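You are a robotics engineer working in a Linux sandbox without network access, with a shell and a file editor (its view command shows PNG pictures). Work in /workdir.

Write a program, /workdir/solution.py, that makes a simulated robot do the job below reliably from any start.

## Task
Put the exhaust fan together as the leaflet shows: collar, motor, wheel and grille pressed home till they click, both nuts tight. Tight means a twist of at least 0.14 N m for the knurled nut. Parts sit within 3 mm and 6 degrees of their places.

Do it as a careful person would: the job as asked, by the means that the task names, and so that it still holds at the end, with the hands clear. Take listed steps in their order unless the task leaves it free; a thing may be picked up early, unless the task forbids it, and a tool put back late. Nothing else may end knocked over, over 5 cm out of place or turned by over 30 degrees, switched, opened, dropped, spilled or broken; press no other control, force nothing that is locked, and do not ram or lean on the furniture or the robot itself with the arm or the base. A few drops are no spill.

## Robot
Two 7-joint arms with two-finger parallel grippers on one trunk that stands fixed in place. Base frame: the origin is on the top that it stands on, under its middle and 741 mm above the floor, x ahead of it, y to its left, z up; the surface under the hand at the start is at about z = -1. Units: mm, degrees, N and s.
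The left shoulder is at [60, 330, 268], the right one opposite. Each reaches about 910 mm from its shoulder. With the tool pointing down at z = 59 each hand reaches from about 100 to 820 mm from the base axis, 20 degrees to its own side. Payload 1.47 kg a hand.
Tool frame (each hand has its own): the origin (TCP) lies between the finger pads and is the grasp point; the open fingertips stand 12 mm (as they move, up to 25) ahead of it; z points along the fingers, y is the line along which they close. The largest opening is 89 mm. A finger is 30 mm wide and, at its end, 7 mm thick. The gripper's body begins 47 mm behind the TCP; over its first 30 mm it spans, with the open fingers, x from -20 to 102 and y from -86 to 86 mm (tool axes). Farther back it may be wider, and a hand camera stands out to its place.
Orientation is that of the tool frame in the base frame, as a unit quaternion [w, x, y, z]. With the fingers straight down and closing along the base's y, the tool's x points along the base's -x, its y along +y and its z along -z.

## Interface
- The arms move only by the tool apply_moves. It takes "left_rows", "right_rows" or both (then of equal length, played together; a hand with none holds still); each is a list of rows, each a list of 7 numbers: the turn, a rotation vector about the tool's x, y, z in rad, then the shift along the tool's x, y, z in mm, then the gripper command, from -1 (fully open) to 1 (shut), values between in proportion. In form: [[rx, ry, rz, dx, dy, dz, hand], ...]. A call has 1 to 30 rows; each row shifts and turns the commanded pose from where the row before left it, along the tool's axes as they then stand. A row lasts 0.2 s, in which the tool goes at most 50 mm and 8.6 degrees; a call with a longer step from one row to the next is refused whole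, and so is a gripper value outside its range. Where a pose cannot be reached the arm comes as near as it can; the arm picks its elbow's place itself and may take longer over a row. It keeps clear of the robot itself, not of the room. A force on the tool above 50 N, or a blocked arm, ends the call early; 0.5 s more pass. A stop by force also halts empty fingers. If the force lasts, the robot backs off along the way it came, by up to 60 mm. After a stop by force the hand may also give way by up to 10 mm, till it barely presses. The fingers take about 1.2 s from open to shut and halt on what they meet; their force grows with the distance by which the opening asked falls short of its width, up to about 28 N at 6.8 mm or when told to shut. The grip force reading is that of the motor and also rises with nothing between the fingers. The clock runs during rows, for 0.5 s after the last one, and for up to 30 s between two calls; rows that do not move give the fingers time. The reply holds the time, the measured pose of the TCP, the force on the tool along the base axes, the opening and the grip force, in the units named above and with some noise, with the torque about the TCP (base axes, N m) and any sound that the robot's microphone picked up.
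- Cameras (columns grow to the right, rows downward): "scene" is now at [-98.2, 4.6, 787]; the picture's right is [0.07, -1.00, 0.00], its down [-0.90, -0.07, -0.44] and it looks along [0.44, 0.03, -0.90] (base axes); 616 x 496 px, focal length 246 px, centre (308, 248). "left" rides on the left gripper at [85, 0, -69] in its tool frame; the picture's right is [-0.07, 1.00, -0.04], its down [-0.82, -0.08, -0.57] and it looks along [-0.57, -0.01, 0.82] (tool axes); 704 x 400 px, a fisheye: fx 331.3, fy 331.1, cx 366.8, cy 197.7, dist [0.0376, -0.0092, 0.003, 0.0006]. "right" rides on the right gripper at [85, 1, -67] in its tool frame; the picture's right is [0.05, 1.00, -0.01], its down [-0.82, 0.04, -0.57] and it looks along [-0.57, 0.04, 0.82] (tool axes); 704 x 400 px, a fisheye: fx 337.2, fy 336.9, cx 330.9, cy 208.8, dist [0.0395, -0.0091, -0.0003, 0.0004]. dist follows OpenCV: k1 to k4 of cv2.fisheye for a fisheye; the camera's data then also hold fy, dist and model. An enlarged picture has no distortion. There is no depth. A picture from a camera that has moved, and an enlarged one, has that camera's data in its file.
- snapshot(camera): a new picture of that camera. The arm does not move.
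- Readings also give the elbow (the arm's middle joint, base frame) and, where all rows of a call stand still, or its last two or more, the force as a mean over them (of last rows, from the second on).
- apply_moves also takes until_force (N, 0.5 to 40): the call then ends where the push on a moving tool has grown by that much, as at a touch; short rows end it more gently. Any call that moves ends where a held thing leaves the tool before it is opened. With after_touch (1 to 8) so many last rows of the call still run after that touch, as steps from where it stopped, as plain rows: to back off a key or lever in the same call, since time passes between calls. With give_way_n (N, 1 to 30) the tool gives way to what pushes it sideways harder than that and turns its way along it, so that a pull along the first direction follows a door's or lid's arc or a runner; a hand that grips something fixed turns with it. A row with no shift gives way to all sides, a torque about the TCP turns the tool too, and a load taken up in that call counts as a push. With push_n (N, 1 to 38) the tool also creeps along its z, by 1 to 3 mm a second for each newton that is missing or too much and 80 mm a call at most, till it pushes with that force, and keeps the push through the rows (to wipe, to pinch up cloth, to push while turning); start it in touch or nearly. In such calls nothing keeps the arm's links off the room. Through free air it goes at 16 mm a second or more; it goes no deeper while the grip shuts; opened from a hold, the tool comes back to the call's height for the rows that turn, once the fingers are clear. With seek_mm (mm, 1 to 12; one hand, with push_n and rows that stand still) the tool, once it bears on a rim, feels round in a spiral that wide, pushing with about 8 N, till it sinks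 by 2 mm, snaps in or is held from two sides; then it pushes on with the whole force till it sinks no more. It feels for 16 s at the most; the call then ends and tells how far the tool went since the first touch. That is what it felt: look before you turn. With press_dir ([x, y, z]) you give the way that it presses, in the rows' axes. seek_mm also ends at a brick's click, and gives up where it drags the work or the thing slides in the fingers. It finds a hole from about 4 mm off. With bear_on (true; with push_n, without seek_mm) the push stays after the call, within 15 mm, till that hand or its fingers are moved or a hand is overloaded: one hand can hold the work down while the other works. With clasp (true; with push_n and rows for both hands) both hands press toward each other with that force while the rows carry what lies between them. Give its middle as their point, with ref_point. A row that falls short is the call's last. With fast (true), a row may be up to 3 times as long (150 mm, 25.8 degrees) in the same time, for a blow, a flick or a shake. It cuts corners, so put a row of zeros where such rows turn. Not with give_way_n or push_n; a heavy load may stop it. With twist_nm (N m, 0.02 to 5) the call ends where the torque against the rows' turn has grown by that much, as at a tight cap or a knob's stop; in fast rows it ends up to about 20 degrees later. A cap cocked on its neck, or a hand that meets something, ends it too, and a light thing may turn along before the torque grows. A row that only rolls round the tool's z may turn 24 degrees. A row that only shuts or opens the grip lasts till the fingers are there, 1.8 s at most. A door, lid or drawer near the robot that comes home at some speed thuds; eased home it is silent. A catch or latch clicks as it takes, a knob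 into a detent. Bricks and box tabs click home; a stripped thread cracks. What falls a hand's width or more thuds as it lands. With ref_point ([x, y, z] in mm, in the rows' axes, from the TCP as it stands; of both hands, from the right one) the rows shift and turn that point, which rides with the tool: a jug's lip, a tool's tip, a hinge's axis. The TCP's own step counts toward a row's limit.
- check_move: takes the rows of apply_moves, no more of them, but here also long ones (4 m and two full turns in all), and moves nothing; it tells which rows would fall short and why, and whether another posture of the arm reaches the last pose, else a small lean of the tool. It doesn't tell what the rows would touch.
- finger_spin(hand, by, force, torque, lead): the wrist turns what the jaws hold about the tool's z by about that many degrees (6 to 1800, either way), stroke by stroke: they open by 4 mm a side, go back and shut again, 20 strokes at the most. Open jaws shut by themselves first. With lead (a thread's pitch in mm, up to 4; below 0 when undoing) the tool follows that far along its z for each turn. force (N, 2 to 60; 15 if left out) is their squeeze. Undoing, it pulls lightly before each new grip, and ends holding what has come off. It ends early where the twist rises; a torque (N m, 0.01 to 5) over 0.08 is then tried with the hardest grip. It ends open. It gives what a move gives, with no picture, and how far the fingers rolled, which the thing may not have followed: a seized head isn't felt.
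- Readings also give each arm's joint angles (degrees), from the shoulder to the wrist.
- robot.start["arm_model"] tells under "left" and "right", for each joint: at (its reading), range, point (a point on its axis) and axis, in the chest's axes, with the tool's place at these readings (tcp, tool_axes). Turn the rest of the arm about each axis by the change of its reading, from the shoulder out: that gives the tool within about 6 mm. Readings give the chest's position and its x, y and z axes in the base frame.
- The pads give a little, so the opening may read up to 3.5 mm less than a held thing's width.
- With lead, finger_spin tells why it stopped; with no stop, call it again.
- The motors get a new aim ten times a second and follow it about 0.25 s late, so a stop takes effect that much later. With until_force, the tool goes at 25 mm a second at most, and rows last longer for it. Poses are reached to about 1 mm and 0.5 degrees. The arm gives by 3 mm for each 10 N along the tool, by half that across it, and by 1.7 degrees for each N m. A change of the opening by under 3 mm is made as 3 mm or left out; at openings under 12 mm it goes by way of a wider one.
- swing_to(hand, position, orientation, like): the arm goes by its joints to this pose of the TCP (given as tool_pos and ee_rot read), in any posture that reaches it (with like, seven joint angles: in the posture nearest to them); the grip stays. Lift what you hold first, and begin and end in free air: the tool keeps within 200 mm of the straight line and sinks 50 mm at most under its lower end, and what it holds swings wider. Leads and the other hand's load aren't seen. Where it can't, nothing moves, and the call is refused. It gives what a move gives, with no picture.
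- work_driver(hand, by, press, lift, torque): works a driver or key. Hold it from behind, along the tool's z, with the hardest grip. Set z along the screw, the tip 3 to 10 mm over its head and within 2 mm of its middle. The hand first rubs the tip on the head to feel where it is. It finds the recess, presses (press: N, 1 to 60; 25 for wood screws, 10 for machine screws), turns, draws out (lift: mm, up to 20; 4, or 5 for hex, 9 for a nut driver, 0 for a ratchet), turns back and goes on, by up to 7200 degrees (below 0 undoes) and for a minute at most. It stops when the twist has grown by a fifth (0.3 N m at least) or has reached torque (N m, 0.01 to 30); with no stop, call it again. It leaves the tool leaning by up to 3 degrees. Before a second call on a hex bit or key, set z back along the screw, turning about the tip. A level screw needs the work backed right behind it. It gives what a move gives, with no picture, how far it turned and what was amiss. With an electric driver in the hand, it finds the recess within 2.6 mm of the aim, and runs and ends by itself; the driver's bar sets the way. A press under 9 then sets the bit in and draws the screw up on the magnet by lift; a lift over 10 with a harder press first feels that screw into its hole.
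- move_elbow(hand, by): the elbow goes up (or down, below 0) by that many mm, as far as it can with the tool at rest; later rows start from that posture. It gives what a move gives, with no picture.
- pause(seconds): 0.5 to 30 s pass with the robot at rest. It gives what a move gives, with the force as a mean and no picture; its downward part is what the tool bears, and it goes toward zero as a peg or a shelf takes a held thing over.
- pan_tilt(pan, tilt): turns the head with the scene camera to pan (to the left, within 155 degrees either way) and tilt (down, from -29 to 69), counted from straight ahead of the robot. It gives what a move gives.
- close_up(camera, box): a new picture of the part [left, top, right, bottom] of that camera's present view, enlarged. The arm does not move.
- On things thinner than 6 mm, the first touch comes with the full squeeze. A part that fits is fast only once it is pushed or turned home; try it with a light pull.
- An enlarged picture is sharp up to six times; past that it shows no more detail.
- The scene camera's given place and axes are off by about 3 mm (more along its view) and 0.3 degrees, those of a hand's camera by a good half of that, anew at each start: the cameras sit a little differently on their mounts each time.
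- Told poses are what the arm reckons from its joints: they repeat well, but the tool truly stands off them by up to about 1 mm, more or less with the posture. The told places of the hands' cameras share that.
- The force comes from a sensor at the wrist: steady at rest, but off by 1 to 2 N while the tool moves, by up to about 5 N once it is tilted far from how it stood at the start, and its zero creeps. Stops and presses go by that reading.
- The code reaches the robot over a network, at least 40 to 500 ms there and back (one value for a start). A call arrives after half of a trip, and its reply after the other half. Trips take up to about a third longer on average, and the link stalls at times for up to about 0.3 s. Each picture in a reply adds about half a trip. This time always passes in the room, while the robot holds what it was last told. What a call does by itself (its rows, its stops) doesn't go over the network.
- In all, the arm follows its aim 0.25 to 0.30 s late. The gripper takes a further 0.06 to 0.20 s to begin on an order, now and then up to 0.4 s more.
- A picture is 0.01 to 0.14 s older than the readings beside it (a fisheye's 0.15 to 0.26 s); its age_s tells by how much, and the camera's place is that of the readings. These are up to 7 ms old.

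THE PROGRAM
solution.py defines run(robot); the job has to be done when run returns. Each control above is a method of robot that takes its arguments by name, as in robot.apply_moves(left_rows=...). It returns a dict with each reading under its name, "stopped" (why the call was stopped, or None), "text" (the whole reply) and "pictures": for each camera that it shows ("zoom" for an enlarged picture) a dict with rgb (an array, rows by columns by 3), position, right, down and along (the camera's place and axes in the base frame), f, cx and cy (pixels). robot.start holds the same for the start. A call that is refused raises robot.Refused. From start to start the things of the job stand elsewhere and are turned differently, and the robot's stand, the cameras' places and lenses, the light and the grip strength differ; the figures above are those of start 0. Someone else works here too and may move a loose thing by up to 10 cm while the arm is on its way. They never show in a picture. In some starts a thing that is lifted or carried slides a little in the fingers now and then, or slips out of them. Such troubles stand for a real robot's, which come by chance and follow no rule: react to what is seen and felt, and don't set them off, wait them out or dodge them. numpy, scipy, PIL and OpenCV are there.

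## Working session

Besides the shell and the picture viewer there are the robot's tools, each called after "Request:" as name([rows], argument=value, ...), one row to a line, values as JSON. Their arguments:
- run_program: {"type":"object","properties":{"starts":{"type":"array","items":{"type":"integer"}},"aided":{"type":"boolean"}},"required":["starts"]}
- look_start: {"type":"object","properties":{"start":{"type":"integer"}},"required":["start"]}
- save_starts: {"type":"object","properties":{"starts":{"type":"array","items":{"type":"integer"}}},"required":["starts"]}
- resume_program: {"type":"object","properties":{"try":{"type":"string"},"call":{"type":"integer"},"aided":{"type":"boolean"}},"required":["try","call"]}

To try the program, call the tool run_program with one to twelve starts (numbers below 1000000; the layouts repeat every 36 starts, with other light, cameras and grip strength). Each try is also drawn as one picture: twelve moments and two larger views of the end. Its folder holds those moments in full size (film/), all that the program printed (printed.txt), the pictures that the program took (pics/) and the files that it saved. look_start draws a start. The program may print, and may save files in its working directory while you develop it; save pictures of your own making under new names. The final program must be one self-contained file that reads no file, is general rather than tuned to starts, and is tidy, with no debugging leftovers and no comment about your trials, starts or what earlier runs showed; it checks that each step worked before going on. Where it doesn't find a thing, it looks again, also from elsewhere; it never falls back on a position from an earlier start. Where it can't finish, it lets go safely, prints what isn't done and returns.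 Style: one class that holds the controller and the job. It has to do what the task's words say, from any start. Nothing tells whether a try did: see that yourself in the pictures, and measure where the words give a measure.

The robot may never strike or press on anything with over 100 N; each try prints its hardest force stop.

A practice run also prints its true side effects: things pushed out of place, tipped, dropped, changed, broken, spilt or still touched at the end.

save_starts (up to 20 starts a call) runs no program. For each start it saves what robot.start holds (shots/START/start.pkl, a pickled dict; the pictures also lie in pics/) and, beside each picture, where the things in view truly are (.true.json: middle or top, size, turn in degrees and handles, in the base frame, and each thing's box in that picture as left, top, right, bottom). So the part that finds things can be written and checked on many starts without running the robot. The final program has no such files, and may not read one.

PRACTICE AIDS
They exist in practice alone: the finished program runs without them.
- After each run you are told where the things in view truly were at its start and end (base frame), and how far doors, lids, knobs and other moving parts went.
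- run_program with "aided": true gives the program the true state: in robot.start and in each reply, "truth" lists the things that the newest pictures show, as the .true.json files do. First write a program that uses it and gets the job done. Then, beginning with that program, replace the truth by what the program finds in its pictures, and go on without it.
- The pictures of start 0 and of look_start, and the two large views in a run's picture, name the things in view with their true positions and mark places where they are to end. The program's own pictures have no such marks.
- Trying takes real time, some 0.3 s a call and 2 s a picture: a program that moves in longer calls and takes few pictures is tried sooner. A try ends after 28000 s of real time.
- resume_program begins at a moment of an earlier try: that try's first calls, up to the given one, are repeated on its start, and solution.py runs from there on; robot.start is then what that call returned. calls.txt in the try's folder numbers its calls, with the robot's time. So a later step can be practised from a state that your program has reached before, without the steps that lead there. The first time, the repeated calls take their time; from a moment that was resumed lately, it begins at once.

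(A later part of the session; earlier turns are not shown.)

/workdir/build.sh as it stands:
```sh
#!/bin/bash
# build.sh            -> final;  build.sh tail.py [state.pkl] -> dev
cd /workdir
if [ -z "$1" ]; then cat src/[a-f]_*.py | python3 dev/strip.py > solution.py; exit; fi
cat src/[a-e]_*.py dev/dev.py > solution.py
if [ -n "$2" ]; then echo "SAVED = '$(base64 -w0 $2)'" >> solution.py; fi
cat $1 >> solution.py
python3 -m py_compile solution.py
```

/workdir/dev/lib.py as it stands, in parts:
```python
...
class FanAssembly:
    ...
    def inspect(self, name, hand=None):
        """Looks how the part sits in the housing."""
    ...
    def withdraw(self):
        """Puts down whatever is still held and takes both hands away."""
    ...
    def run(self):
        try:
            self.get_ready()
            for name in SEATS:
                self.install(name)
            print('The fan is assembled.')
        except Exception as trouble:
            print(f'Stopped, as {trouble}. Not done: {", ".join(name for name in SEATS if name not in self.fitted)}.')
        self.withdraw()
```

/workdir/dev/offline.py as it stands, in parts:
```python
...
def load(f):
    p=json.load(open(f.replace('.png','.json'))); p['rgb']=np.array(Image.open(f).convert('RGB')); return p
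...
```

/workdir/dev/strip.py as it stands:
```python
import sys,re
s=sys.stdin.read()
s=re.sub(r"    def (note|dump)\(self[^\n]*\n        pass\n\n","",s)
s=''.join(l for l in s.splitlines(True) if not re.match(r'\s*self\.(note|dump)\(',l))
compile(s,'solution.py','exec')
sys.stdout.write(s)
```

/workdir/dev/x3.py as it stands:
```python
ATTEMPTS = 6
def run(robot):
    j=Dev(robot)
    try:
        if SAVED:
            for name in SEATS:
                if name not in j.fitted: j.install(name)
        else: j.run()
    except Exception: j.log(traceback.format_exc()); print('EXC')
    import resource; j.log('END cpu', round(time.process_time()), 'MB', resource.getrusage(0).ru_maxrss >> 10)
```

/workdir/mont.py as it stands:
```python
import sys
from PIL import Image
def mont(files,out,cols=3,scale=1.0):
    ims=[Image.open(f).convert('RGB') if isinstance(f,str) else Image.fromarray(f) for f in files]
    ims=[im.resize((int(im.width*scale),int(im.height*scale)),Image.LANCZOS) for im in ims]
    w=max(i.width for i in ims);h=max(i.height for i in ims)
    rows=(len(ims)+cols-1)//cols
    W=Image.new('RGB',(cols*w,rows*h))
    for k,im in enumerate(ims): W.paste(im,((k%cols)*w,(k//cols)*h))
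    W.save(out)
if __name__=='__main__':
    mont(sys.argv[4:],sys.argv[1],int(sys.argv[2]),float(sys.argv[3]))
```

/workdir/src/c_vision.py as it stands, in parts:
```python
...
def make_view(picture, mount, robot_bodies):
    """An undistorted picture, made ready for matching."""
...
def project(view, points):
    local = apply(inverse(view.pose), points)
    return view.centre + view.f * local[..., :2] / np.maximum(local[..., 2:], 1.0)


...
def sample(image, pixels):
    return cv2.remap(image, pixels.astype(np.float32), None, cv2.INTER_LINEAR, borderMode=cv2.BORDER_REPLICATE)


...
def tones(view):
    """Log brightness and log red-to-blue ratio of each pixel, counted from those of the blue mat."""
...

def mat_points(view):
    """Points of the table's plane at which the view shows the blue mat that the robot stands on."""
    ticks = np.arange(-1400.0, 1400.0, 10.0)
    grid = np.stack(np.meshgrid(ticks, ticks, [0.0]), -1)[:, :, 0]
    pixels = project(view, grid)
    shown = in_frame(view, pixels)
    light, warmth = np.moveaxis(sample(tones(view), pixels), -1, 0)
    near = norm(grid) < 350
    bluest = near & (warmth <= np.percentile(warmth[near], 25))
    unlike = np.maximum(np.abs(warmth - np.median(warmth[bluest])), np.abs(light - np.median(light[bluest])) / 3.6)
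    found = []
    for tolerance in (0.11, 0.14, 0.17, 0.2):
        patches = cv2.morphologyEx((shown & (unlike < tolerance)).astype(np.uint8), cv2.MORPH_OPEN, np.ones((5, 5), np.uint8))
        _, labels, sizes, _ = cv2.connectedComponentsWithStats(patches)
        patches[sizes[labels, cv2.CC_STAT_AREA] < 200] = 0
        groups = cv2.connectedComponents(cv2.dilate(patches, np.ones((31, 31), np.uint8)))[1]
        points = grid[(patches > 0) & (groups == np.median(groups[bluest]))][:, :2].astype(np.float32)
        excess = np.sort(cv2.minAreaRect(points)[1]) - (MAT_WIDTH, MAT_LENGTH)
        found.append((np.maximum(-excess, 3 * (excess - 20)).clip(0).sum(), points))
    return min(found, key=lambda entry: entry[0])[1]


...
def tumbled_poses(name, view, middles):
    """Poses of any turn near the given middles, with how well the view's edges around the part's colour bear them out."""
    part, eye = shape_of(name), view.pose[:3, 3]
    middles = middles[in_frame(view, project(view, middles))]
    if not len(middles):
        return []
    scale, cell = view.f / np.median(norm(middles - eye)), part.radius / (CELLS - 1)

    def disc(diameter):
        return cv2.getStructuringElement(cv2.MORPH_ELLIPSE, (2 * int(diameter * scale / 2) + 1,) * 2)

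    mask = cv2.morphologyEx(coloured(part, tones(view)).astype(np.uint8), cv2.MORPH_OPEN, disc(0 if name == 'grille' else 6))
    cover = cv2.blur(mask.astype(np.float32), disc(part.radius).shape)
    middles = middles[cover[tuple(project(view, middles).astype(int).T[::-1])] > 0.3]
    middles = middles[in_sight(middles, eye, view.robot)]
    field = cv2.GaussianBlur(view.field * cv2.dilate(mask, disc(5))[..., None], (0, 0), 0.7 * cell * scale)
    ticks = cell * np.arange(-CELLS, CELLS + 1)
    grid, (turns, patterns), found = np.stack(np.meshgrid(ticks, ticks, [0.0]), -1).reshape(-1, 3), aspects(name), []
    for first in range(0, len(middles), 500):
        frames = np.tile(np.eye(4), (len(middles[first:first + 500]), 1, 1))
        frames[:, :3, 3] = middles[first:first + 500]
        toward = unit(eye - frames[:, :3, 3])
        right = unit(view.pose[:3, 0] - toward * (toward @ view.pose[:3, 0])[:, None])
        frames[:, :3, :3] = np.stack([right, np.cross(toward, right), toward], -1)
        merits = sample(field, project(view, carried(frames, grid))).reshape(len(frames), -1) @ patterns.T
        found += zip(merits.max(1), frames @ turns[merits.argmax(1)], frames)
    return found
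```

```bash
cd /workdir && python3 - <<'E'
from dev.ed import *
sub(J,'''if name not in self.fitted)}.')
        self.withdraw()''','''if name not in self.fitted)}.')
        if len(self.mat):
            self.withdraw()''')
E
./build.sh dev/x3.py
```

```text
(no output)
```

Request:
run_program(starts=[1073,1038,1093,1022,1032,1065,1009,1000,1058,1006])

```text
start 1073: the program ran to its end; ended at 0 s after 0 calls; force stops 0; side effects: none; picture: runs/053_start1073/film.png
truly, at the start (base frame, mm): fan housing middle [266.0, 54.0, 794.0], turned 5.0 degrees; duct collar middle [-19.0, -39.0, 774.0], turned 14.0 degrees; fan motor middle [25.0, 95.0, 768.0], turned 166.0 degrees; fan grille middle [298.0, 324.0, 768.0], turned -177.0 degrees
truly, at the end (base frame, mm): fan housing middle [266.0, 54.0, 794.0], turned 5.0 degrees; duct collar middle [-19.0, -39.0, 774.0], turned 14.0 degrees; fan motor middle [25.0, 95.0, 768.0], turned 166.0 degrees; fan grille middle [298.0, 324.0, 768.0], turned -177.0 degrees
Stopped, as the robot does not stand on the mat with the parts. Not done: collar, flap, motor, wheel, plate, nut 1, nut 2, grille.

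start 1038: the program ran to its end; ended at 1135 s after 489 calls; force stops 0; side effects: none; picture: runs/053_start1038/film.png
truly, at the start (base frame, mm): fan housing middle [389.0, 53.0, 53.0], turned -118.0 degrees; damper flap middle [229.0, -201.0, 52.0], turned -51.0 degrees; inlet plate middle [477.0, -253.0, 11.0], turned 152.0 degrees; duct collar middle [323.0, 512.0, 34.0], turned -146.0 degrees; fan motor middle [283.0, 316.0, 28.0], turned -87.0 degrees; blower wheel middle [47.0, -161.0, 23.0], turned 14.0 degrees; knurled nut middle [123.0, -63.0, 8.0], turned -26.0 degrees; knurled nut middle [200.0, 87.0, 8.0], turned 131.0 degrees; fan grille middle [463.0, 330.0, 28.0], turned 174.0 degrees; slotted block middle [230.0, -202.0, 18.0], turned -51.0 degrees; leaflet middle [695.0, 79.0, 132.0], turned -93.0 degrees
truly, at the end (base frame, mm): fan housing middle [388.0, 52.0, 53.0], turned -118.0 degrees; damper flap middle [336.0, -49.0, 59.0], turned -118.0 degrees; inlet plate middle [391.0, 55.0, 106.0], turned 62.0 degrees; duct collar middle [330.0, -59.0, 53.0], turned -118.0 degrees; fan motor middle [390.0, 55.0, 32.0], turned -147.0 degrees; knurled nut middle [427.0, 125.0, 105.0], turned -29.0 degrees; knurled nut middle [353.0, -15.0, 105.0], turned 171.0 degrees; fan grille middle [390.0, 55.0, 117.0], turned 152.0 degrees
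Trying again, as the nut 2 slipped out of the fingers.
Trying again, as the nut 2 lies another way round.
Trying again, as the nut 2 slipped out of the fingers.
The fan is assembled.

start 1093: the program ran to its end; ended at 879 s after 378 calls; force stops 0; side effects: none; picture: runs/053_start1093/film.png
truly, at the start (base frame, mm): fan housing middle [326.0, -26.0, 52.0], turned 94.0 degrees; damper flap middle [165.0, -431.0, 51.0], turned -97.0 degrees; inlet plate middle [456.0, -315.0, 10.0], turned -176.0 degrees; duct collar middle [250.0, -314.0, 33.0], turned 8.0 degrees; fan motor middle [141.0, 155.0, 27.0], turned 132.0 degrees; blower wheel middle [218.0, 324.0, 22.0], turned 7.0 degrees; knurled nut middle [179.0, 17.0, 7.0], turned -40.0 degrees; knurled nut middle [137.0, -4.0, 7.0], turned 111.0 degrees; fan grille middle [458.0, 352.0, 27.0], turned -31.0 degrees; leaflet middle [678.0, -43.0, 131.0], turned -87.0 degrees
truly, at the end (base frame, mm): fan housing middle [325.0, -25.0, 52.0], turned 94.0 degrees; damper flap middle [318.0, 87.0, 58.0], turned -87.0 degrees; inlet plate middle [325.0, -30.0, 105.0], turned -86.0 degrees; duct collar middle [317.0, 100.0, 52.0], turned 94.0 degrees; fan motor middle [326.0, -30.0, 31.0], turned -118.0 degrees; blower wheel middle [326.0, -30.0, 60.0], turned -4.0 degrees; knurled nut middle [331.0, -108.0, 104.0], turned -108.0 degrees; knurled nut middle [320.0, 49.0, 104.0], turned -176.0 degrees; fan grille middle [326.0, -30.0, 116.0], turned 4.0 degrees
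The fan is assembled.

start 1022: the program ran to its end; ended at 1407 s after 573 calls; force stops 0; side effects: none; picture: runs/053_start1022/film.png
truly, at the start (base frame, mm): fan housing middle [-306.0, 85.0, 52.0], turned -14.0 degrees; damper flap middle [-116.0, 548.0, 51.0], turned 104.0 degrees; inlet plate middle [-360.0, 549.0, 10.0], turned 18.0 degrees; duct collar middle [-8.0, 458.0, 33.0], turned 164.0 degrees; fan motor middle [17.0, 228.0, 27.0], turned 56.0 degrees; blower wheel middle [-114.0, -154.0, 22.0], turned 169.0 degrees; knurled nut middle [-158.0, 184.0, 7.0], turned 125.0 degrees; knurled nut middle [-108.0, 297.0, 7.0], turned -117.0 degrees; fan grille middle [-427.0, -161.0, 27.0], turned 12.0 degrees
truly, at the end (base frame, mm): fan housing middle [-305.0, 84.0, 52.0], turned -13.0 degrees; damper flap middle [-195.0, 58.0, 58.0], turned 166.0 degrees; duct collar middle [-183.0, 55.0, 52.0], turned -14.0 degrees; fan motor middle [-309.0, 85.0, 31.0], turned -63.0 degrees; fan grille middle [-309.0, 85.0, 116.0], turned -103.0 degrees
Trying again, as the collar is no longer where it was.
Trying again, as the flap cannot be fitted as it is held.
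Trying again, as the flap cannot be fitted as it is held.
The fan is assembled.

start 1032: the program ran to its end; ended at 950 s after 408 calls; force stops 0; side effects: none; picture: runs/053_start1032/film.png
truly, at the start (base frame, mm): fan housing middle [211.0, -56.0, 48.0], turned -78.0 degrees; damper flap middle [369.0, -441.0, 46.0], turned -111.0 degrees; inlet plate middle [538.0, -408.0, 6.0], turned 9.0 degrees; duct collar middle [69.0, 150.0, 28.0], turned -55.0 degrees; fan motor middle [390.0, -70.0, 22.0], turned -58.0 degrees; blower wheel middle [435.0, -198.0, 17.0], turned 93.0 degrees; knurled nut middle [225.0, -288.0, 3.0], turned 25.0 degrees; knurled nut middle [467.0, -104.0, 3.0], turned -122.0 degrees; fan grille middle [356.0, 289.0, 22.0], turned 81.0 degrees; slotted block middle [369.0, -443.0, 12.0], turned -111.0 degrees; leaflet middle [688.0, -17.0, 127.0], turned -84.0 degrees
truly, at the end (base frame, mm): fan housing middle [210.0, -49.0, 48.0], turned -78.0 degrees; damper flap middle [235.0, -160.0, 54.0], turned -78.0 degrees; inlet plate middle [209.0, -45.0, 101.0], turned 102.0 degrees; duct collar middle [237.0, -172.0, 47.0], turned -77.0 degrees; fan motor middle [209.0, -45.0, 26.0], turned -121.0 degrees; blower wheel middle [209.0, -45.0, 56.0], turned 150.0 degrees; knurled nut middle [193.0, 32.0, 100.0], turned -34.0 degrees; knurled nut middle [226.0, -122.0, 100.0], turned -164.0 degrees; fan grille middle [209.0, -45.0, 112.0], turned 13.0 degrees
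Trying again, as the motor was not between the fingers.
The fan is assembled.

start 1065: the program ran to its end; ended at 1006 s after 430 calls; force stops 0; side effects: none; picture: runs/053_start1065/film.png
truly, at the start (base frame, mm): fan housing middle [239.0, -138.0, 53.0], turned -166.0 degrees; damper flap middle [200.0, -523.0, 52.0], turned -105.0 degrees; inlet plate middle [442.0, -395.0, 11.0], turned -83.0 degrees; duct collar middle [413.0, -103.0, 34.0], turned -147.0 degrees; fan motor middle [118.0, -25.0, 28.0], turned 25.0 degrees; blower wheel middle [114.0, 153.0, 23.0], turned 147.0 degrees; knurled nut middle [92.0, -173.0, 8.0], turned 23.0 degrees; knurled nut middle [208.0, -405.0, 8.0], turned 151.0 degrees; fan grille middle [355.0, 139.0, 28.0], turned -81.0 degrees; slotted block middle [199.0, -524.0, 18.0], turned -105.0 degrees; leaflet middle [624.0, -94.0, 132.0], turned -83.0 degrees
truly, at the end (base frame, mm): fan housing middle [288.0, -126.0, 53.0], turned -167.0 degrees; damper flap middle [177.0, -150.0, 59.0], turned 13.0 degrees; inlet plate middle [293.0, -125.0, 106.0], turned 12.0 degrees; duct collar middle [166.0, -154.0, 53.0], turned -167.0 degrees; fan motor middle [292.0, -125.0, 32.0], turned -129.0 degrees; blower wheel middle [292.0, -125.0, 61.0], turned -50.0 degrees; knurled nut middle [369.0, -108.0, 105.0], turned -121.0 degrees; knurled nut middle [215.0, -143.0, 105.0], turned -53.0 degrees; fan grille middle [292.0, -125.0, 117.0], turned -168.0 degrees
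The fan is assembled.

start 1009: the program ran to its end; ended at 1133 s after 535 calls; force stops 0; side effects: none; picture: runs/053_start1009/film.png
truly, at the start (base frame, mm): fan housing middle [244.0, -39.0, 50.0], turned -122.0 degrees; damper flap middle [330.0, -383.0, 48.0], turned -68.0 degrees; inlet plate middle [484.0, -287.0, 8.0], turned -159.0 degrees; duct collar middle [289.0, -268.0, 30.0], turned 89.0 degrees; fan motor middle [478.0, 203.0, 24.0], turned 138.0 degrees; blower wheel middle [198.0, 283.0, 19.0], turned -95.0 degrees; knurled nut middle [79.0, -77.0, 5.0], turned -87.0 degrees; knurled nut middle [107.0, -227.0, 5.0], turned -110.0 degrees; fan grille middle [481.0, 425.0, 24.0], turned 82.0 degrees; leaflet middle [667.0, 47.0, 129.0], turned -81.0 degrees; slotted block middle [330.0, -384.0, 14.0], turned -68.0 degrees
truly, at the end (base frame, mm): fan housing middle [274.0, 11.0, 50.0], turned -122.0 degrees; damper flap middle [215.0, -84.0, 56.0], turned 58.0 degrees; inlet plate middle [276.0, 14.0, 103.0], turned 58.0 degrees; duct collar middle [207.0, -95.0, 50.0], turned -122.0 degrees; fan motor middle [276.0, 14.0, 29.0], turned 150.0 degrees; blower wheel middle [276.0, 14.0, 58.0], turned -128.0 degrees; knurled nut middle [234.0, -52.0, 102.0], turned -112.0 degrees; knurled nut middle [65.0, -256.0, 5.0], turned -149.0 degrees; fan grille middle [481.0, 425.0, 24.0], turned 82.0 degrees
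Trying again, as the collar slipped out of the fingers.
Trying again, as the collar sits askew in the fingers.
Trying again, as the collar sits askew in the fingers.
Trying again, as the wheel slipped out of the fingers.
Trying again, as the nut 2 lay where no hand could get at it.
Trying again, as the nut 2 lay where no hand could get at it.
Trying again, as the nut 2 lay where no hand could get at it.
Trying again, as the right arm was stopped on its way.
Trying again, as the nut 2 lay where no hand could get at it.
Trying again, as the nut 2 lay where no hand could get at it.
Stopped, as the nut 2 could not be fitted. Not done: nut 2, grille.

start 1000: the program ran to its end; ended at 925 s after 411 calls; force stops 0; side effects: none; picture: runs/053_start1000/film.png
truly, at the start (base frame, mm): fan housing middle [308.0, 39.0, 50.0], turned -101.0 degrees; damper flap middle [179.0, -393.0, 49.0], turned -103.0 degrees; inlet plate middle [456.0, -399.0, 8.0], turned 13.0 degrees; duct collar middle [304.0, 404.0, 31.0], turned -48.0 degrees; fan motor middle [115.0, 114.0, 25.0], turned -60.0 degrees; blower wheel middle [493.0, -62.0, 20.0], turned 74.0 degrees; knurled nut middle [18.0, -100.0, 5.0], turned -149.0 degrees; knurled nut middle [236.0, -104.0, 5.0], turned 117.0 degrees; fan grille middle [550.0, 334.0, 25.0], turned -98.0 degrees; leaflet middle [672.0, -38.0, 129.0], turned -94.0 degrees
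truly, at the end (base frame, mm): fan housing middle [308.0, 39.0, 50.0], turned -101.0 degrees; damper flap middle [287.0, -73.0, 56.0], turned -101.0 degrees; inlet plate middle [309.0, 44.0, 103.0], turned 79.0 degrees; duct collar middle [284.0, -84.0, 50.0], turned -101.0 degrees; fan motor middle [309.0, 43.0, 29.0], turned -27.0 degrees; blower wheel middle [309.0, 43.0, 58.0], turned 78.0 degrees; knurled nut middle [294.0, -35.0, 102.0], turned -129.0 degrees; fan grille middle [309.0, 43.0, 114.0], turned -101.0 degrees
The fan is assembled.

start 1058: the program ran to its end; ended at 1374 s after 631 calls; force stops 0; side effects: none; picture: runs/053_start1058/film.png
truly, at the start (base frame, mm): fan housing middle [-306.0, 85.0, 53.0], turned -14.0 degrees; damper flap middle [-116.0, 548.0, 51.0], turned 104.0 degrees; inlet plate middle [-360.0, 549.0, 11.0], turned 18.0 degrees; duct collar middle [-8.0, 458.0, 33.0], turned 164.0 degrees; fan motor middle [17.0, 228.0, 27.0], turned 56.0 degrees; blower wheel middle [-114.0, -154.0, 22.0], turned 169.0 degrees; knurled nut middle [-158.0, 184.0, 8.0], turned 125.0 degrees; knurled nut middle [-108.0, 297.0, 8.0], turned -117.0 degrees; fan grille middle [-427.0, -161.0, 27.0], turned 12.0 degrees
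truly, at the end (base frame, mm): fan housing middle [-306.0, 84.0, 53.0], turned -14.0 degrees; damper flap middle [-197.0, 59.0, 58.0], turned -14.0 degrees; duct collar middle [-184.0, 55.0, 52.0], turned -14.0 degrees; fan motor middle [-310.0, 85.0, 31.0], turned 25.0 degrees; fan grille middle [-310.0, 85.0, 116.0], turned -103.0 degrees
Trying again, as the fingers did not get to the collar.
Trying again, as the collar slipped out of the fingers.
Trying again, as the collar cannot be fitted as it is held.
Trying again, as the collar cannot be fitted as it is held.
Trying again, as the flap cannot be fitted as it is held.
Trying again, as the flap cannot be fitted as it is held.
Trying again, as the motor slipped out of the fingers.
Trying again, as the fingers did not get to the nut 1.
Trying again, as there is no free way for the right arm.
The fan is assembled.

start 1006: the program ran to its end; ended at 1800 s after 488 calls; force stops 0; side effects: none; picture: runs/053_start1006/film.png
truly, at the start (base frame, mm): fan housing middle [525.0, 120.0, 49.0], turned -126.0 degrees; damper flap middle [102.0, 146.0, 48.0], turned -175.0 degrees; inlet plate middle [256.0, -14.0, 7.0], turned -11.0 degrees; duct collar middle [852.0, 50.0, 30.0], turned 77.0 degrees; fan motor middle [598.0, -139.0, 24.0], turned -17.0 degrees; blower wheel middle [469.0, -119.0, 19.0], turned -34.0 degrees; knurled nut middle [310.0, 140.0, 4.0], turned -137.0 degrees; knurled nut middle [110.0, -105.0, 4.0], turned 38.0 degrees; fan grille middle [822.0, -171.0, 24.0], turned -119.0 degrees; leaflet middle [437.0, -369.0, 129.0], turned 175.0 degrees; slotted block middle [101.0, 146.0, 14.0], turned -175.0 degrees
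truly, at the end (base frame, mm): fan housing middle [525.0, 120.0, 49.0], turned -126.0 degrees; damper flap middle [102.0, 146.0, 48.0], turned -175.0 degrees; inlet plate middle [256.0, -14.0, 7.0], turned -11.0 degrees; duct collar middle [852.0, 50.0, 30.0], turned 77.0 degrees; fan motor middle [598.0, -139.0, 24.0], turned -17.0 degrees; blower wheel middle [469.0, -119.0, 19.0], turned -34.0 degrees; knurled nut middle [310.0, 140.0, 4.0], turned -137.0 degrees; knurled nut middle [110.0, -105.0, 4.0], turned 38.0 degrees; fan grille middle [822.0, -171.0, 24.0], turned -119.0 degrees
Trying again, as the collar lay where no hand could get at it.
Trying again, as the collar lay where no hand could get at it.
Trying again, as the collar is no longer where it was.
Trying again, as the collar is no longer where it was.
Trying again, as the collar lay where no hand could get at it.
Trying again, as the collar lay where no hand could get at it.
Stopped, as the collar could not be fitted. Not done: collar, flap, motor, wheel, plate, nut 1, nut 2, grille.
```

```bash
cd /workdir && ./lg 053_start1006 170 | grep -v "cpu" | grep -v "search [a-z 12]* 0\.[0-3]" | cut -c1-150 | head -50; ls runs/053_start1006/*.pkl | xargs -n1 basename | tr '\n' ' '
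```

```text
 trim 0.8547952428498337 [-0.91 -1.33 1.68 0.01 -0. 0.01]
 trim 0.8715786667824336 [ 2.99 -1.07 -2.17 0.08 0.01 -0.05]
== state 8 collar_0
 search housing 0.72/1.00 [527.16 119.56 -5.04] d
 search plate 0.85/1.00 [257.43 -17.32 -5.01] d
 search leaflet 0.77/1.00 [ 448.77 -276.61 0.02] d
 search wheel 0.79/1.00 [ 469.38 -121.75 -5. ] d
 search block 0.44/1.00 [ 86.31 139.74 -5. ] d
 search block 0.59/1.00 [103.24 141.78 -5. ] d
 search block 0.57/1.00 [100.04 144.06 -5. ] d
 search block 0.58/1.00 [ 99.93 144.05 -5. ] d
 search block 0.70/1.00 [100.68 145.42 -5. ] d
 search flap 0.69/1.00 [104.4 142.01 3. ] d
 search motor 0.79/1.00 [ 597.7 -141.81 -5. ] d
 search nut 1 0.85/1.00 [ 111.84 -108.85 -5. ] d
 search nut 2 0.87/1.00 [310.27 135.89 -5. ] d
 search collar 0.43/0.97 [417.78 167.27 105.53] d
 search collar 0.40/1.00 [461.07 116.57 158.77] d
 search collar 0.49/1.00 [-143.52 119.33 101.1 ] d
 search collar 0.42/1.00 [ 205.69 -376.78 92.82] d
 search collar 0.42/1.00 [ 139.6 -376.32 89.49] d
 search collar 0.40/1.00 [ 208.37 -380.73 38.03] d
 search collar 0.40/1.00 [ 208.1 -322.58 64.83] d
 search collar 0.49/1.00 [458.08 99.9 43.08] d
 search collar 0.41/1.00 [432.83 55.77 95.69] d
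 search collar 0.52/1.00 [444.47 76.22 71.37] d
 search collar 0.46/1.00 [442.87 76.12 75.21] d
 search collar 0.41/1.00 [537.46 81.26 137.03] d
 search collar 0.52/1.00 [509.24 157.46 142.24] d
 measure housing 0.81/0.95 [527.34 123.94 -2.76] d [-3.65 -2.41 2.29 0.01 0.11 0.02] o001_housing.jpg
 TROUBLE the collar lay where no hand could get at it
== state 98 collar_1
 search collar 0.70/0.09 [-74.18 29.48 42.39] d
 search collar 0.41/0.71 [ -44.7 -385.85 42.39] d
 search collar 0.62/0.03 [-17.03 242.6 42.39] d
 search collar 0.45/0.83 [542.26 51.38 41.7 ] d
 search collar 0.45/0.56 [531.18 39.95 74.73] d
 search collar 0.44/0.69 [537.59 52.09 44.09] d
 search collar 0.46/0.33 [571.31 81.21 112.94] d
 search collar 0.57/1.00 [119.4 380.82 69.17] d
 search collar 0.51/1.00 [-167.57 -87.3 96.49] d
 search collar 0.49/0.88 [-150.83 -126.37 70.03] d
 search collar 0.41/1.00 [-126.38 32.94 79.77] d
185 691.6 apply r [-111.3,-105.3,63.7] F[-0.3,-0.5,1.0] w0.0/22.3 uf3
186 693.0 apply r [-111.3,-105.4,60.3] F[-0.5,-0.5,0.8] w0.0/22.8 uf3
 TROUBLE the collar lay where no hand could get at it
== state 189 collar_2
 search collar 0.59/0.09 [-71.29 30.06 42.39] d
 search collar 0.53/0.23 [-180.12 67.35 -2.76] d
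 search collar 0.52/1.00 [-176.32 -57.02 102.76] d
state_008_collar_0.pkl state_098_collar_1.pkl state_189_collar_2.pkl state_265_collar_3.pkl state_343_collar_4.pkl state_418_collar_5.pkl 
```

```bash
cd /workdir && ./lg 053_start1009 200 | grep -v "cpu" | grep -v "search [a-z 12]* 0\.[0-3]" | sed -n '/nut 2_0/,$p' | cut -c1-200 | head -50; ls runs/053_start1009/*nut2*.pkl | xargs -n1 basename | tr '\n' ' '
```

```text
== state 396 nut 2_0
 RAISED in swing_to swing_to was refused: it found no way there; nothing moved 883.4 [ 316.7 -201.5 334.9] None
 RAISED in swing_to swing_to was refused: it found no way there; nothing moved 885.2 [ 189.5 -170.7 217.9] None
 RAISED in swing_to swing_to was refused: it found no way there; nothing moved 886.7 [ 124.3 -193.9 163.6] None
410 895.7 apply r [72.3,-240.8,100.2] F[-1.1,0.0,0.8] w0.0/22.1 uf3
411 896.9 apply r [72.3,-240.8,100.2] F[-1.2,0.1,0.5] w0.0/22.2 uf3
 TROUBLE the nut 2 lay where no hand could get at it
== state 414 nut 2_1
 search nut 2 0.87/0.85 [ 62.72 -256.08 -4.09] d
 search nut 2 0.81/1.00 [ 66.1 -257.25 -5.92] d
 RAISED in swing_to swing_to was refused: it found no way there; nothing moved 922.4 [ 133.2 -201.1 336.1] None
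 RAISED in swing_to swing_to was refused: it found no way there; nothing moved 931.4 [ 105.8 -182.1 217. ] None
 RAISED in swing_to swing_to was refused: it found no way there; nothing moved 933.0 [ 84.6 -202.3 160.7] None
432 942.2 apply r [68.4,-238.8,101.0] F[-0.5,0.0,0.6] w0.0/23.1 uf3
433 943.4 apply r [68.4,-238.8,101.0] F[-0.7,0.1,0.7] w0.0/22.8 uf3
 TROUBLE the nut 2 lay where no hand could get at it
== state 436 nut 2_2
 search nut 2 0.87/0.85 [ 62.72 -256.07 -4.09] d
 search nut 2 0.83/1.00 [ 66.23 -257.22 -5.46] d
 RAISED in swing_to swing_to was refused: it found no way there; nothing moved 969.2 [ 136.3 -201.9 336.2] None
 RAISED in swing_to swing_to was refused: it found no way there; nothing moved 978.5 [ 107.6 -182.8 217.6] None
 RAISED in swing_to swing_to was refused: it found no way there; nothing moved 980.0 [ 85.5 -201.3 161.1] None
454 988.8 apply r [68.9,-238.9,102.1] F[-0.8,0.3,0.9] w0.0/23.0 uf3
455 990.1 apply r [68.9,-238.9,102.1] F[-0.8,0.4,0.6] w0.0/22.9 uf3
 TROUBLE the nut 2 lay where no hand could get at it
== state 458 nut 2_3
 search nut 2 0.87/0.86 [ 62.74 -256.08 -4.09] d
 search nut 2 0.79/1.00 [ 66.27 -257.21 12.08] d
 RAISED in swing_to swing_to was refused: it found no way there; nothing moved 1016.1 [ 136.6 -202.6 336.5] None
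 RAISED in swing_to swing_to was refused: it found no way there; nothing moved 1030.0 [ 102. -182.5 217.5] None
 RAISED in swing_to swing_to was refused: it found no way there; nothing moved 1031.5 [ 78.1 -202.7 161.6] None
475 1033.3 apply r [61.1,-237.3,117.7] F[-0.8,0.2,0.5] w0.0/22.6 right hand out of reach, approached as far as the arm can: row 4 (row 4: the arm would meet the robot's body; short by 5.0 mm and 2.0 d
 TROUBLE the right arm was stopped on its way
== state 476 nut 2_4
 RAISED in swing_to swing_to was refused: it found no way there; nothing moved 1059.7 [ 294.7 -160.4 333.6] None
 RAISED in swing_to swing_to was refused: it found no way there; nothing moved 1061.3 [ 151.9 -144.2 216.4] None
 RAISED in swing_to swing_to was refused: it found no way there; nothing moved 1062.9 [ 92.5 -181.5 162.4] None
488 1064.9 apply r [58.2,-237.3,117.1] F[-1.1,0.0,0.5] w0.0/22.9 right hand out of reach, approached as far as the arm can: row 5 (row 5: the arm would meet the robot's body; short by 4.0 mm and 1.0 d
489 1071.7 apply r [58.2,-237.6,102.1] F[-0.8,0.2,0.5] w0.0/22.4 uf3
490 1073.0 apply r [58.2,-237.6,102.1] F[-0.9,0.1,0.5] w0.0/22.7 uf3
 TROUBLE the nut 2 lay where no hand could get at it
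== state 493 nut 2_5
 search nut 2 0.86/0.85 [ 62.72 -256.08 -4.09] d
 search nut 2 0.81/1.00 [ 66.2 -257.26 -5.38] d
 RAISED in swing_to swing_to was refused: it found no way there; nothing moved 1099.0 [ 132.6 -201.3 336.2] None
 RAISED in swing_to swing_to was refused: it found no way there; nothing moved 1108.2 [ 105.6 -182.1 217.8] None
 RAISED in swing_to swing_to was refused: it found no way there; nothing moved 1109.7 [ 84.7 -202.3 161.7] None
511 1118.6 apply r [69.2,-239.2,101.1] F[-1.3,0.0,0.5] w0.0/22.3 uf3
512 1119.7 apply r [69.2,-239.2,101.1] F[-1.3,0.0,0.8] w0.0/22.6 uf3
 TROUBLE the nut 2 lay where no hand could get at it
state_396_nut2_0.pkl state_414_nut2_1.pkl state_436_nut2_2.pkl state_458_nut2_3.pkl state_476_nut2_4.pkl state_493_nut2_5.pkl 
```

```bash
cd /workdir && cat > dev/t17.py <<'E'
from dev.offline import *
import inspect
src=inspect.getsource(mat_points).replace("    return min(found, key=lambda entry: entry[0])[1]","    return found").replace('mat_points','mp').replace('0.17, 0.2)','0.17, 0.2,0.24,0.28)')
exec(src)
fs=[]
f=sorted(glob.glob('runs/053_start1006/pics/*_scene.png'))[1]
v=make_view(load(f),np.eye(4),[])
for k,(t,m) in enumerate(mp(v)):
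        print(k,t,cv2.minAreaRect(m)); p=np.c_[m,np.zeros(len(m))]
        if k in (0,3,5):
            im=v.rgb.copy(); u=project(v,p).astype(int); im[u[::3,1],u[::3,0]]=(0,255,0); fs.append(f'v/mat_{k}.png'); Image.fromarray(im).save(fs[-1])
import subprocess; subprocess.run(['python3','mont.py','v/m.png','3','0.8',*fs])
p=np.array([(x,y,0.) for y in (-50,200) for x in range(100,1200,100)]); print(np.c_[p[:,:2],sample(tones(v),project(v,p)[None])[0]].tolist().__repr__()[:0]); print(sample(tones(v),project(v,p)[None])[0].T)
E
python3 -m dev.t17
```

```text
0 861.5845642089844 ((64.86207580566406, -61.655181884765625), (759.8662109375, 418.5492248535156), 85.2363510131836)
1 737.8468627929688 ((115.75863647460938, -55.896575927734375), (783.118896484375, 519.0342407226562), 85.2363510131836)
2 516.467529296875 ((201.79656982421875, -37.54376220703125), (833.736328125, 689.796142578125), 85.42607879638672)
3 296.93475341796875 ((311.213623046875, -52.258392333984375), (833.8460693359375, 909.2191772460938), 84.5596694946289)
4 3062.548095703125 ((490.69659423828125, 327.66387939453125), (1900.3453369140625, 1200.5040283203125), 84.80557250976562)
5 4883.9425048828125 ((466.4137268066406, 51.96533203125), (2498.008056640625, 1209.9727783203125), 85.2363510131836)

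[[-0.13  0.31  0.29 -0.03 -0.27  0.06  0.04  0.66 -0.03  0.02 -0.18  0.15  0.14  0.17  0.22  0.27 -0.28  0.16  0.11  0.16  0.21 -0.18]
 [ 0.    0.24  0.26 -0.03 -0.07  0.04 -0.02  0.21  0.02  0.02  0.33  0.02  0.01 -0.    0.02 -0.07  0.21  0.13  0.01  0.02  0.11  0.29]]
```

View /workdir/v/m.png

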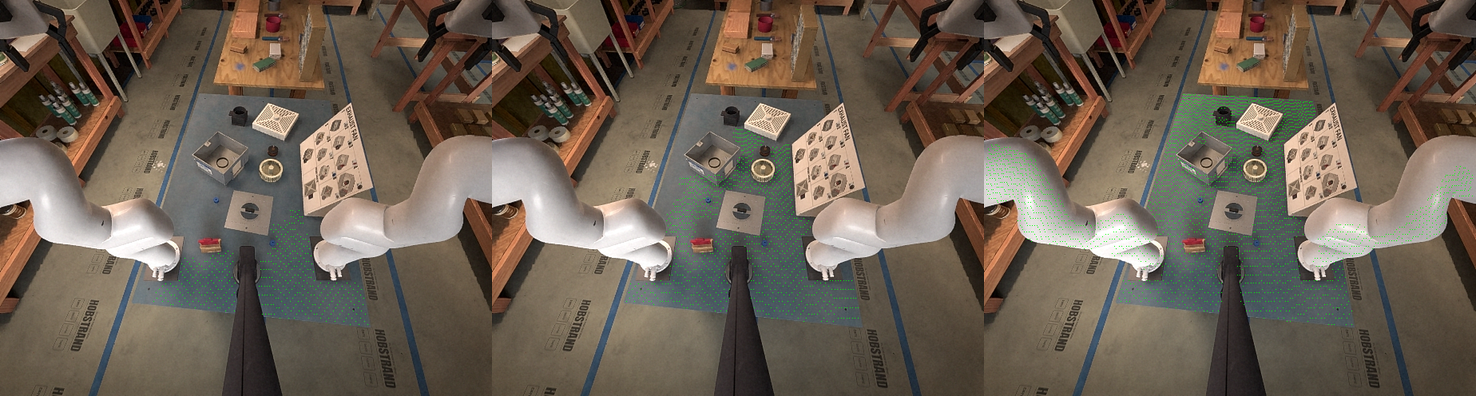

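```bash
cd /workdir && wc -l src/* && grep -n "def " src/c_vision* | head -100
```

```text
   218 src/a_geometry.py
   163 src/b_parts.py
   389 src/c_vision.py
   256 src/d_arm.py
  1046 src/e_job.py
     4 src/f_run.py
  2076 total
9:def camera_pose(picture):
15:def lens_pixels(lens, points):
26:def slopes(image):
30:def edge_field(dx, dy, faint):
37:def doubled(normals):
41:def make_view(picture, mount, robot_bodies):
52:def project(view, points):
57:def in_frame(view, pixels, border=3):
61:def sample(image, pixels):
65:def in_sight(points, eye, bodies):
74:def facing_edges(part, eye):
82:def seen_edges(part, pose, view, others):
91:def edge_pixels(view, pose, frame, points, along):
102:def unexplained(view, known):
118:def edge_offsets(view, pixels, normals, width):
132:def fit(part, pose, views, spread, others=(), frame=None):
143:    def sightings():
187:def best_fit(part, guesses, views, others=(), frame=None, enough=0.7):
199:def flat(shifted, turned):
204:def evidence(part, pose, views, others):
215:def ribbing(pose, height, views):
228:def tones(view):
238:def coloured(part, values):
243:def colour_share(part, pose, views, others=()):
256:def mat_points(view):
278:def make_plan(views, table, low, high, cell=1.25):
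296:def blank_out(plan, points):
303:def likely_poses(part, rest, plan, count=150):
345:def aspects(name):
363:def tumbled_poses(name, view, middles):
371:    def disc(diameter):
```

```bash
cd /workdir; cat build.sh; cat dev/ed.py
```

```text
#!/bin/bash
# build.sh            -> final;  build.sh tail.py [state.pkl] -> dev
cd /workdir
if [ -z "$1" ]; then cat src/[a-f]_*.py | python3 dev/strip.py > solution.py; exit; fi
cat src/[a-e]_*.py dev/dev.py > solution.py
if [ -n "$2" ]; then echo "SAVED = '$(base64 -w0 $2)'" >> solution.py; fi
cat $1 >> solution.py
python3 -m py_compile solution.py
import re
def sub(path, old, new, count=1):
    s=open(path).read()
    assert s.count(old)>=1, ('missing', old[:80])
    assert count!=1 or s.count(old)==1, ('ambiguous', old[:80])
    open(path,'w').write(s.replace(old,new))
def method(name, text, path='/workdir/src/e_job.py'):
    """replace a method / function by name (text may hold several or none)"""
    s=open(path).read()
    m=re.search(r'^( *)def '+name+r'\(', s, re.M); assert m, name
    ind=m.group(1); rest=s[m.end():]
    e=re.search(r'\n\n+(?= {0,%d}\S)'%len(ind), rest)
    end=m.end()+(e.start() if e else len(rest.rstrip('\n')))
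    text=text.strip('\n')
    if not text: s=s[:m.start()]+s[m.end()+e.end():]
    else: s=s[:m.start()]+text+s[end:]
    open(path,'w').write(s)
J='/workdir/src/e_job.py'; V='/workdir/src/c_vision.py'; A='/workdir/src/d_arm.py'; B='/workdir/src/b_parts.py'; G='/workdir/src/a_geometry.py'
```

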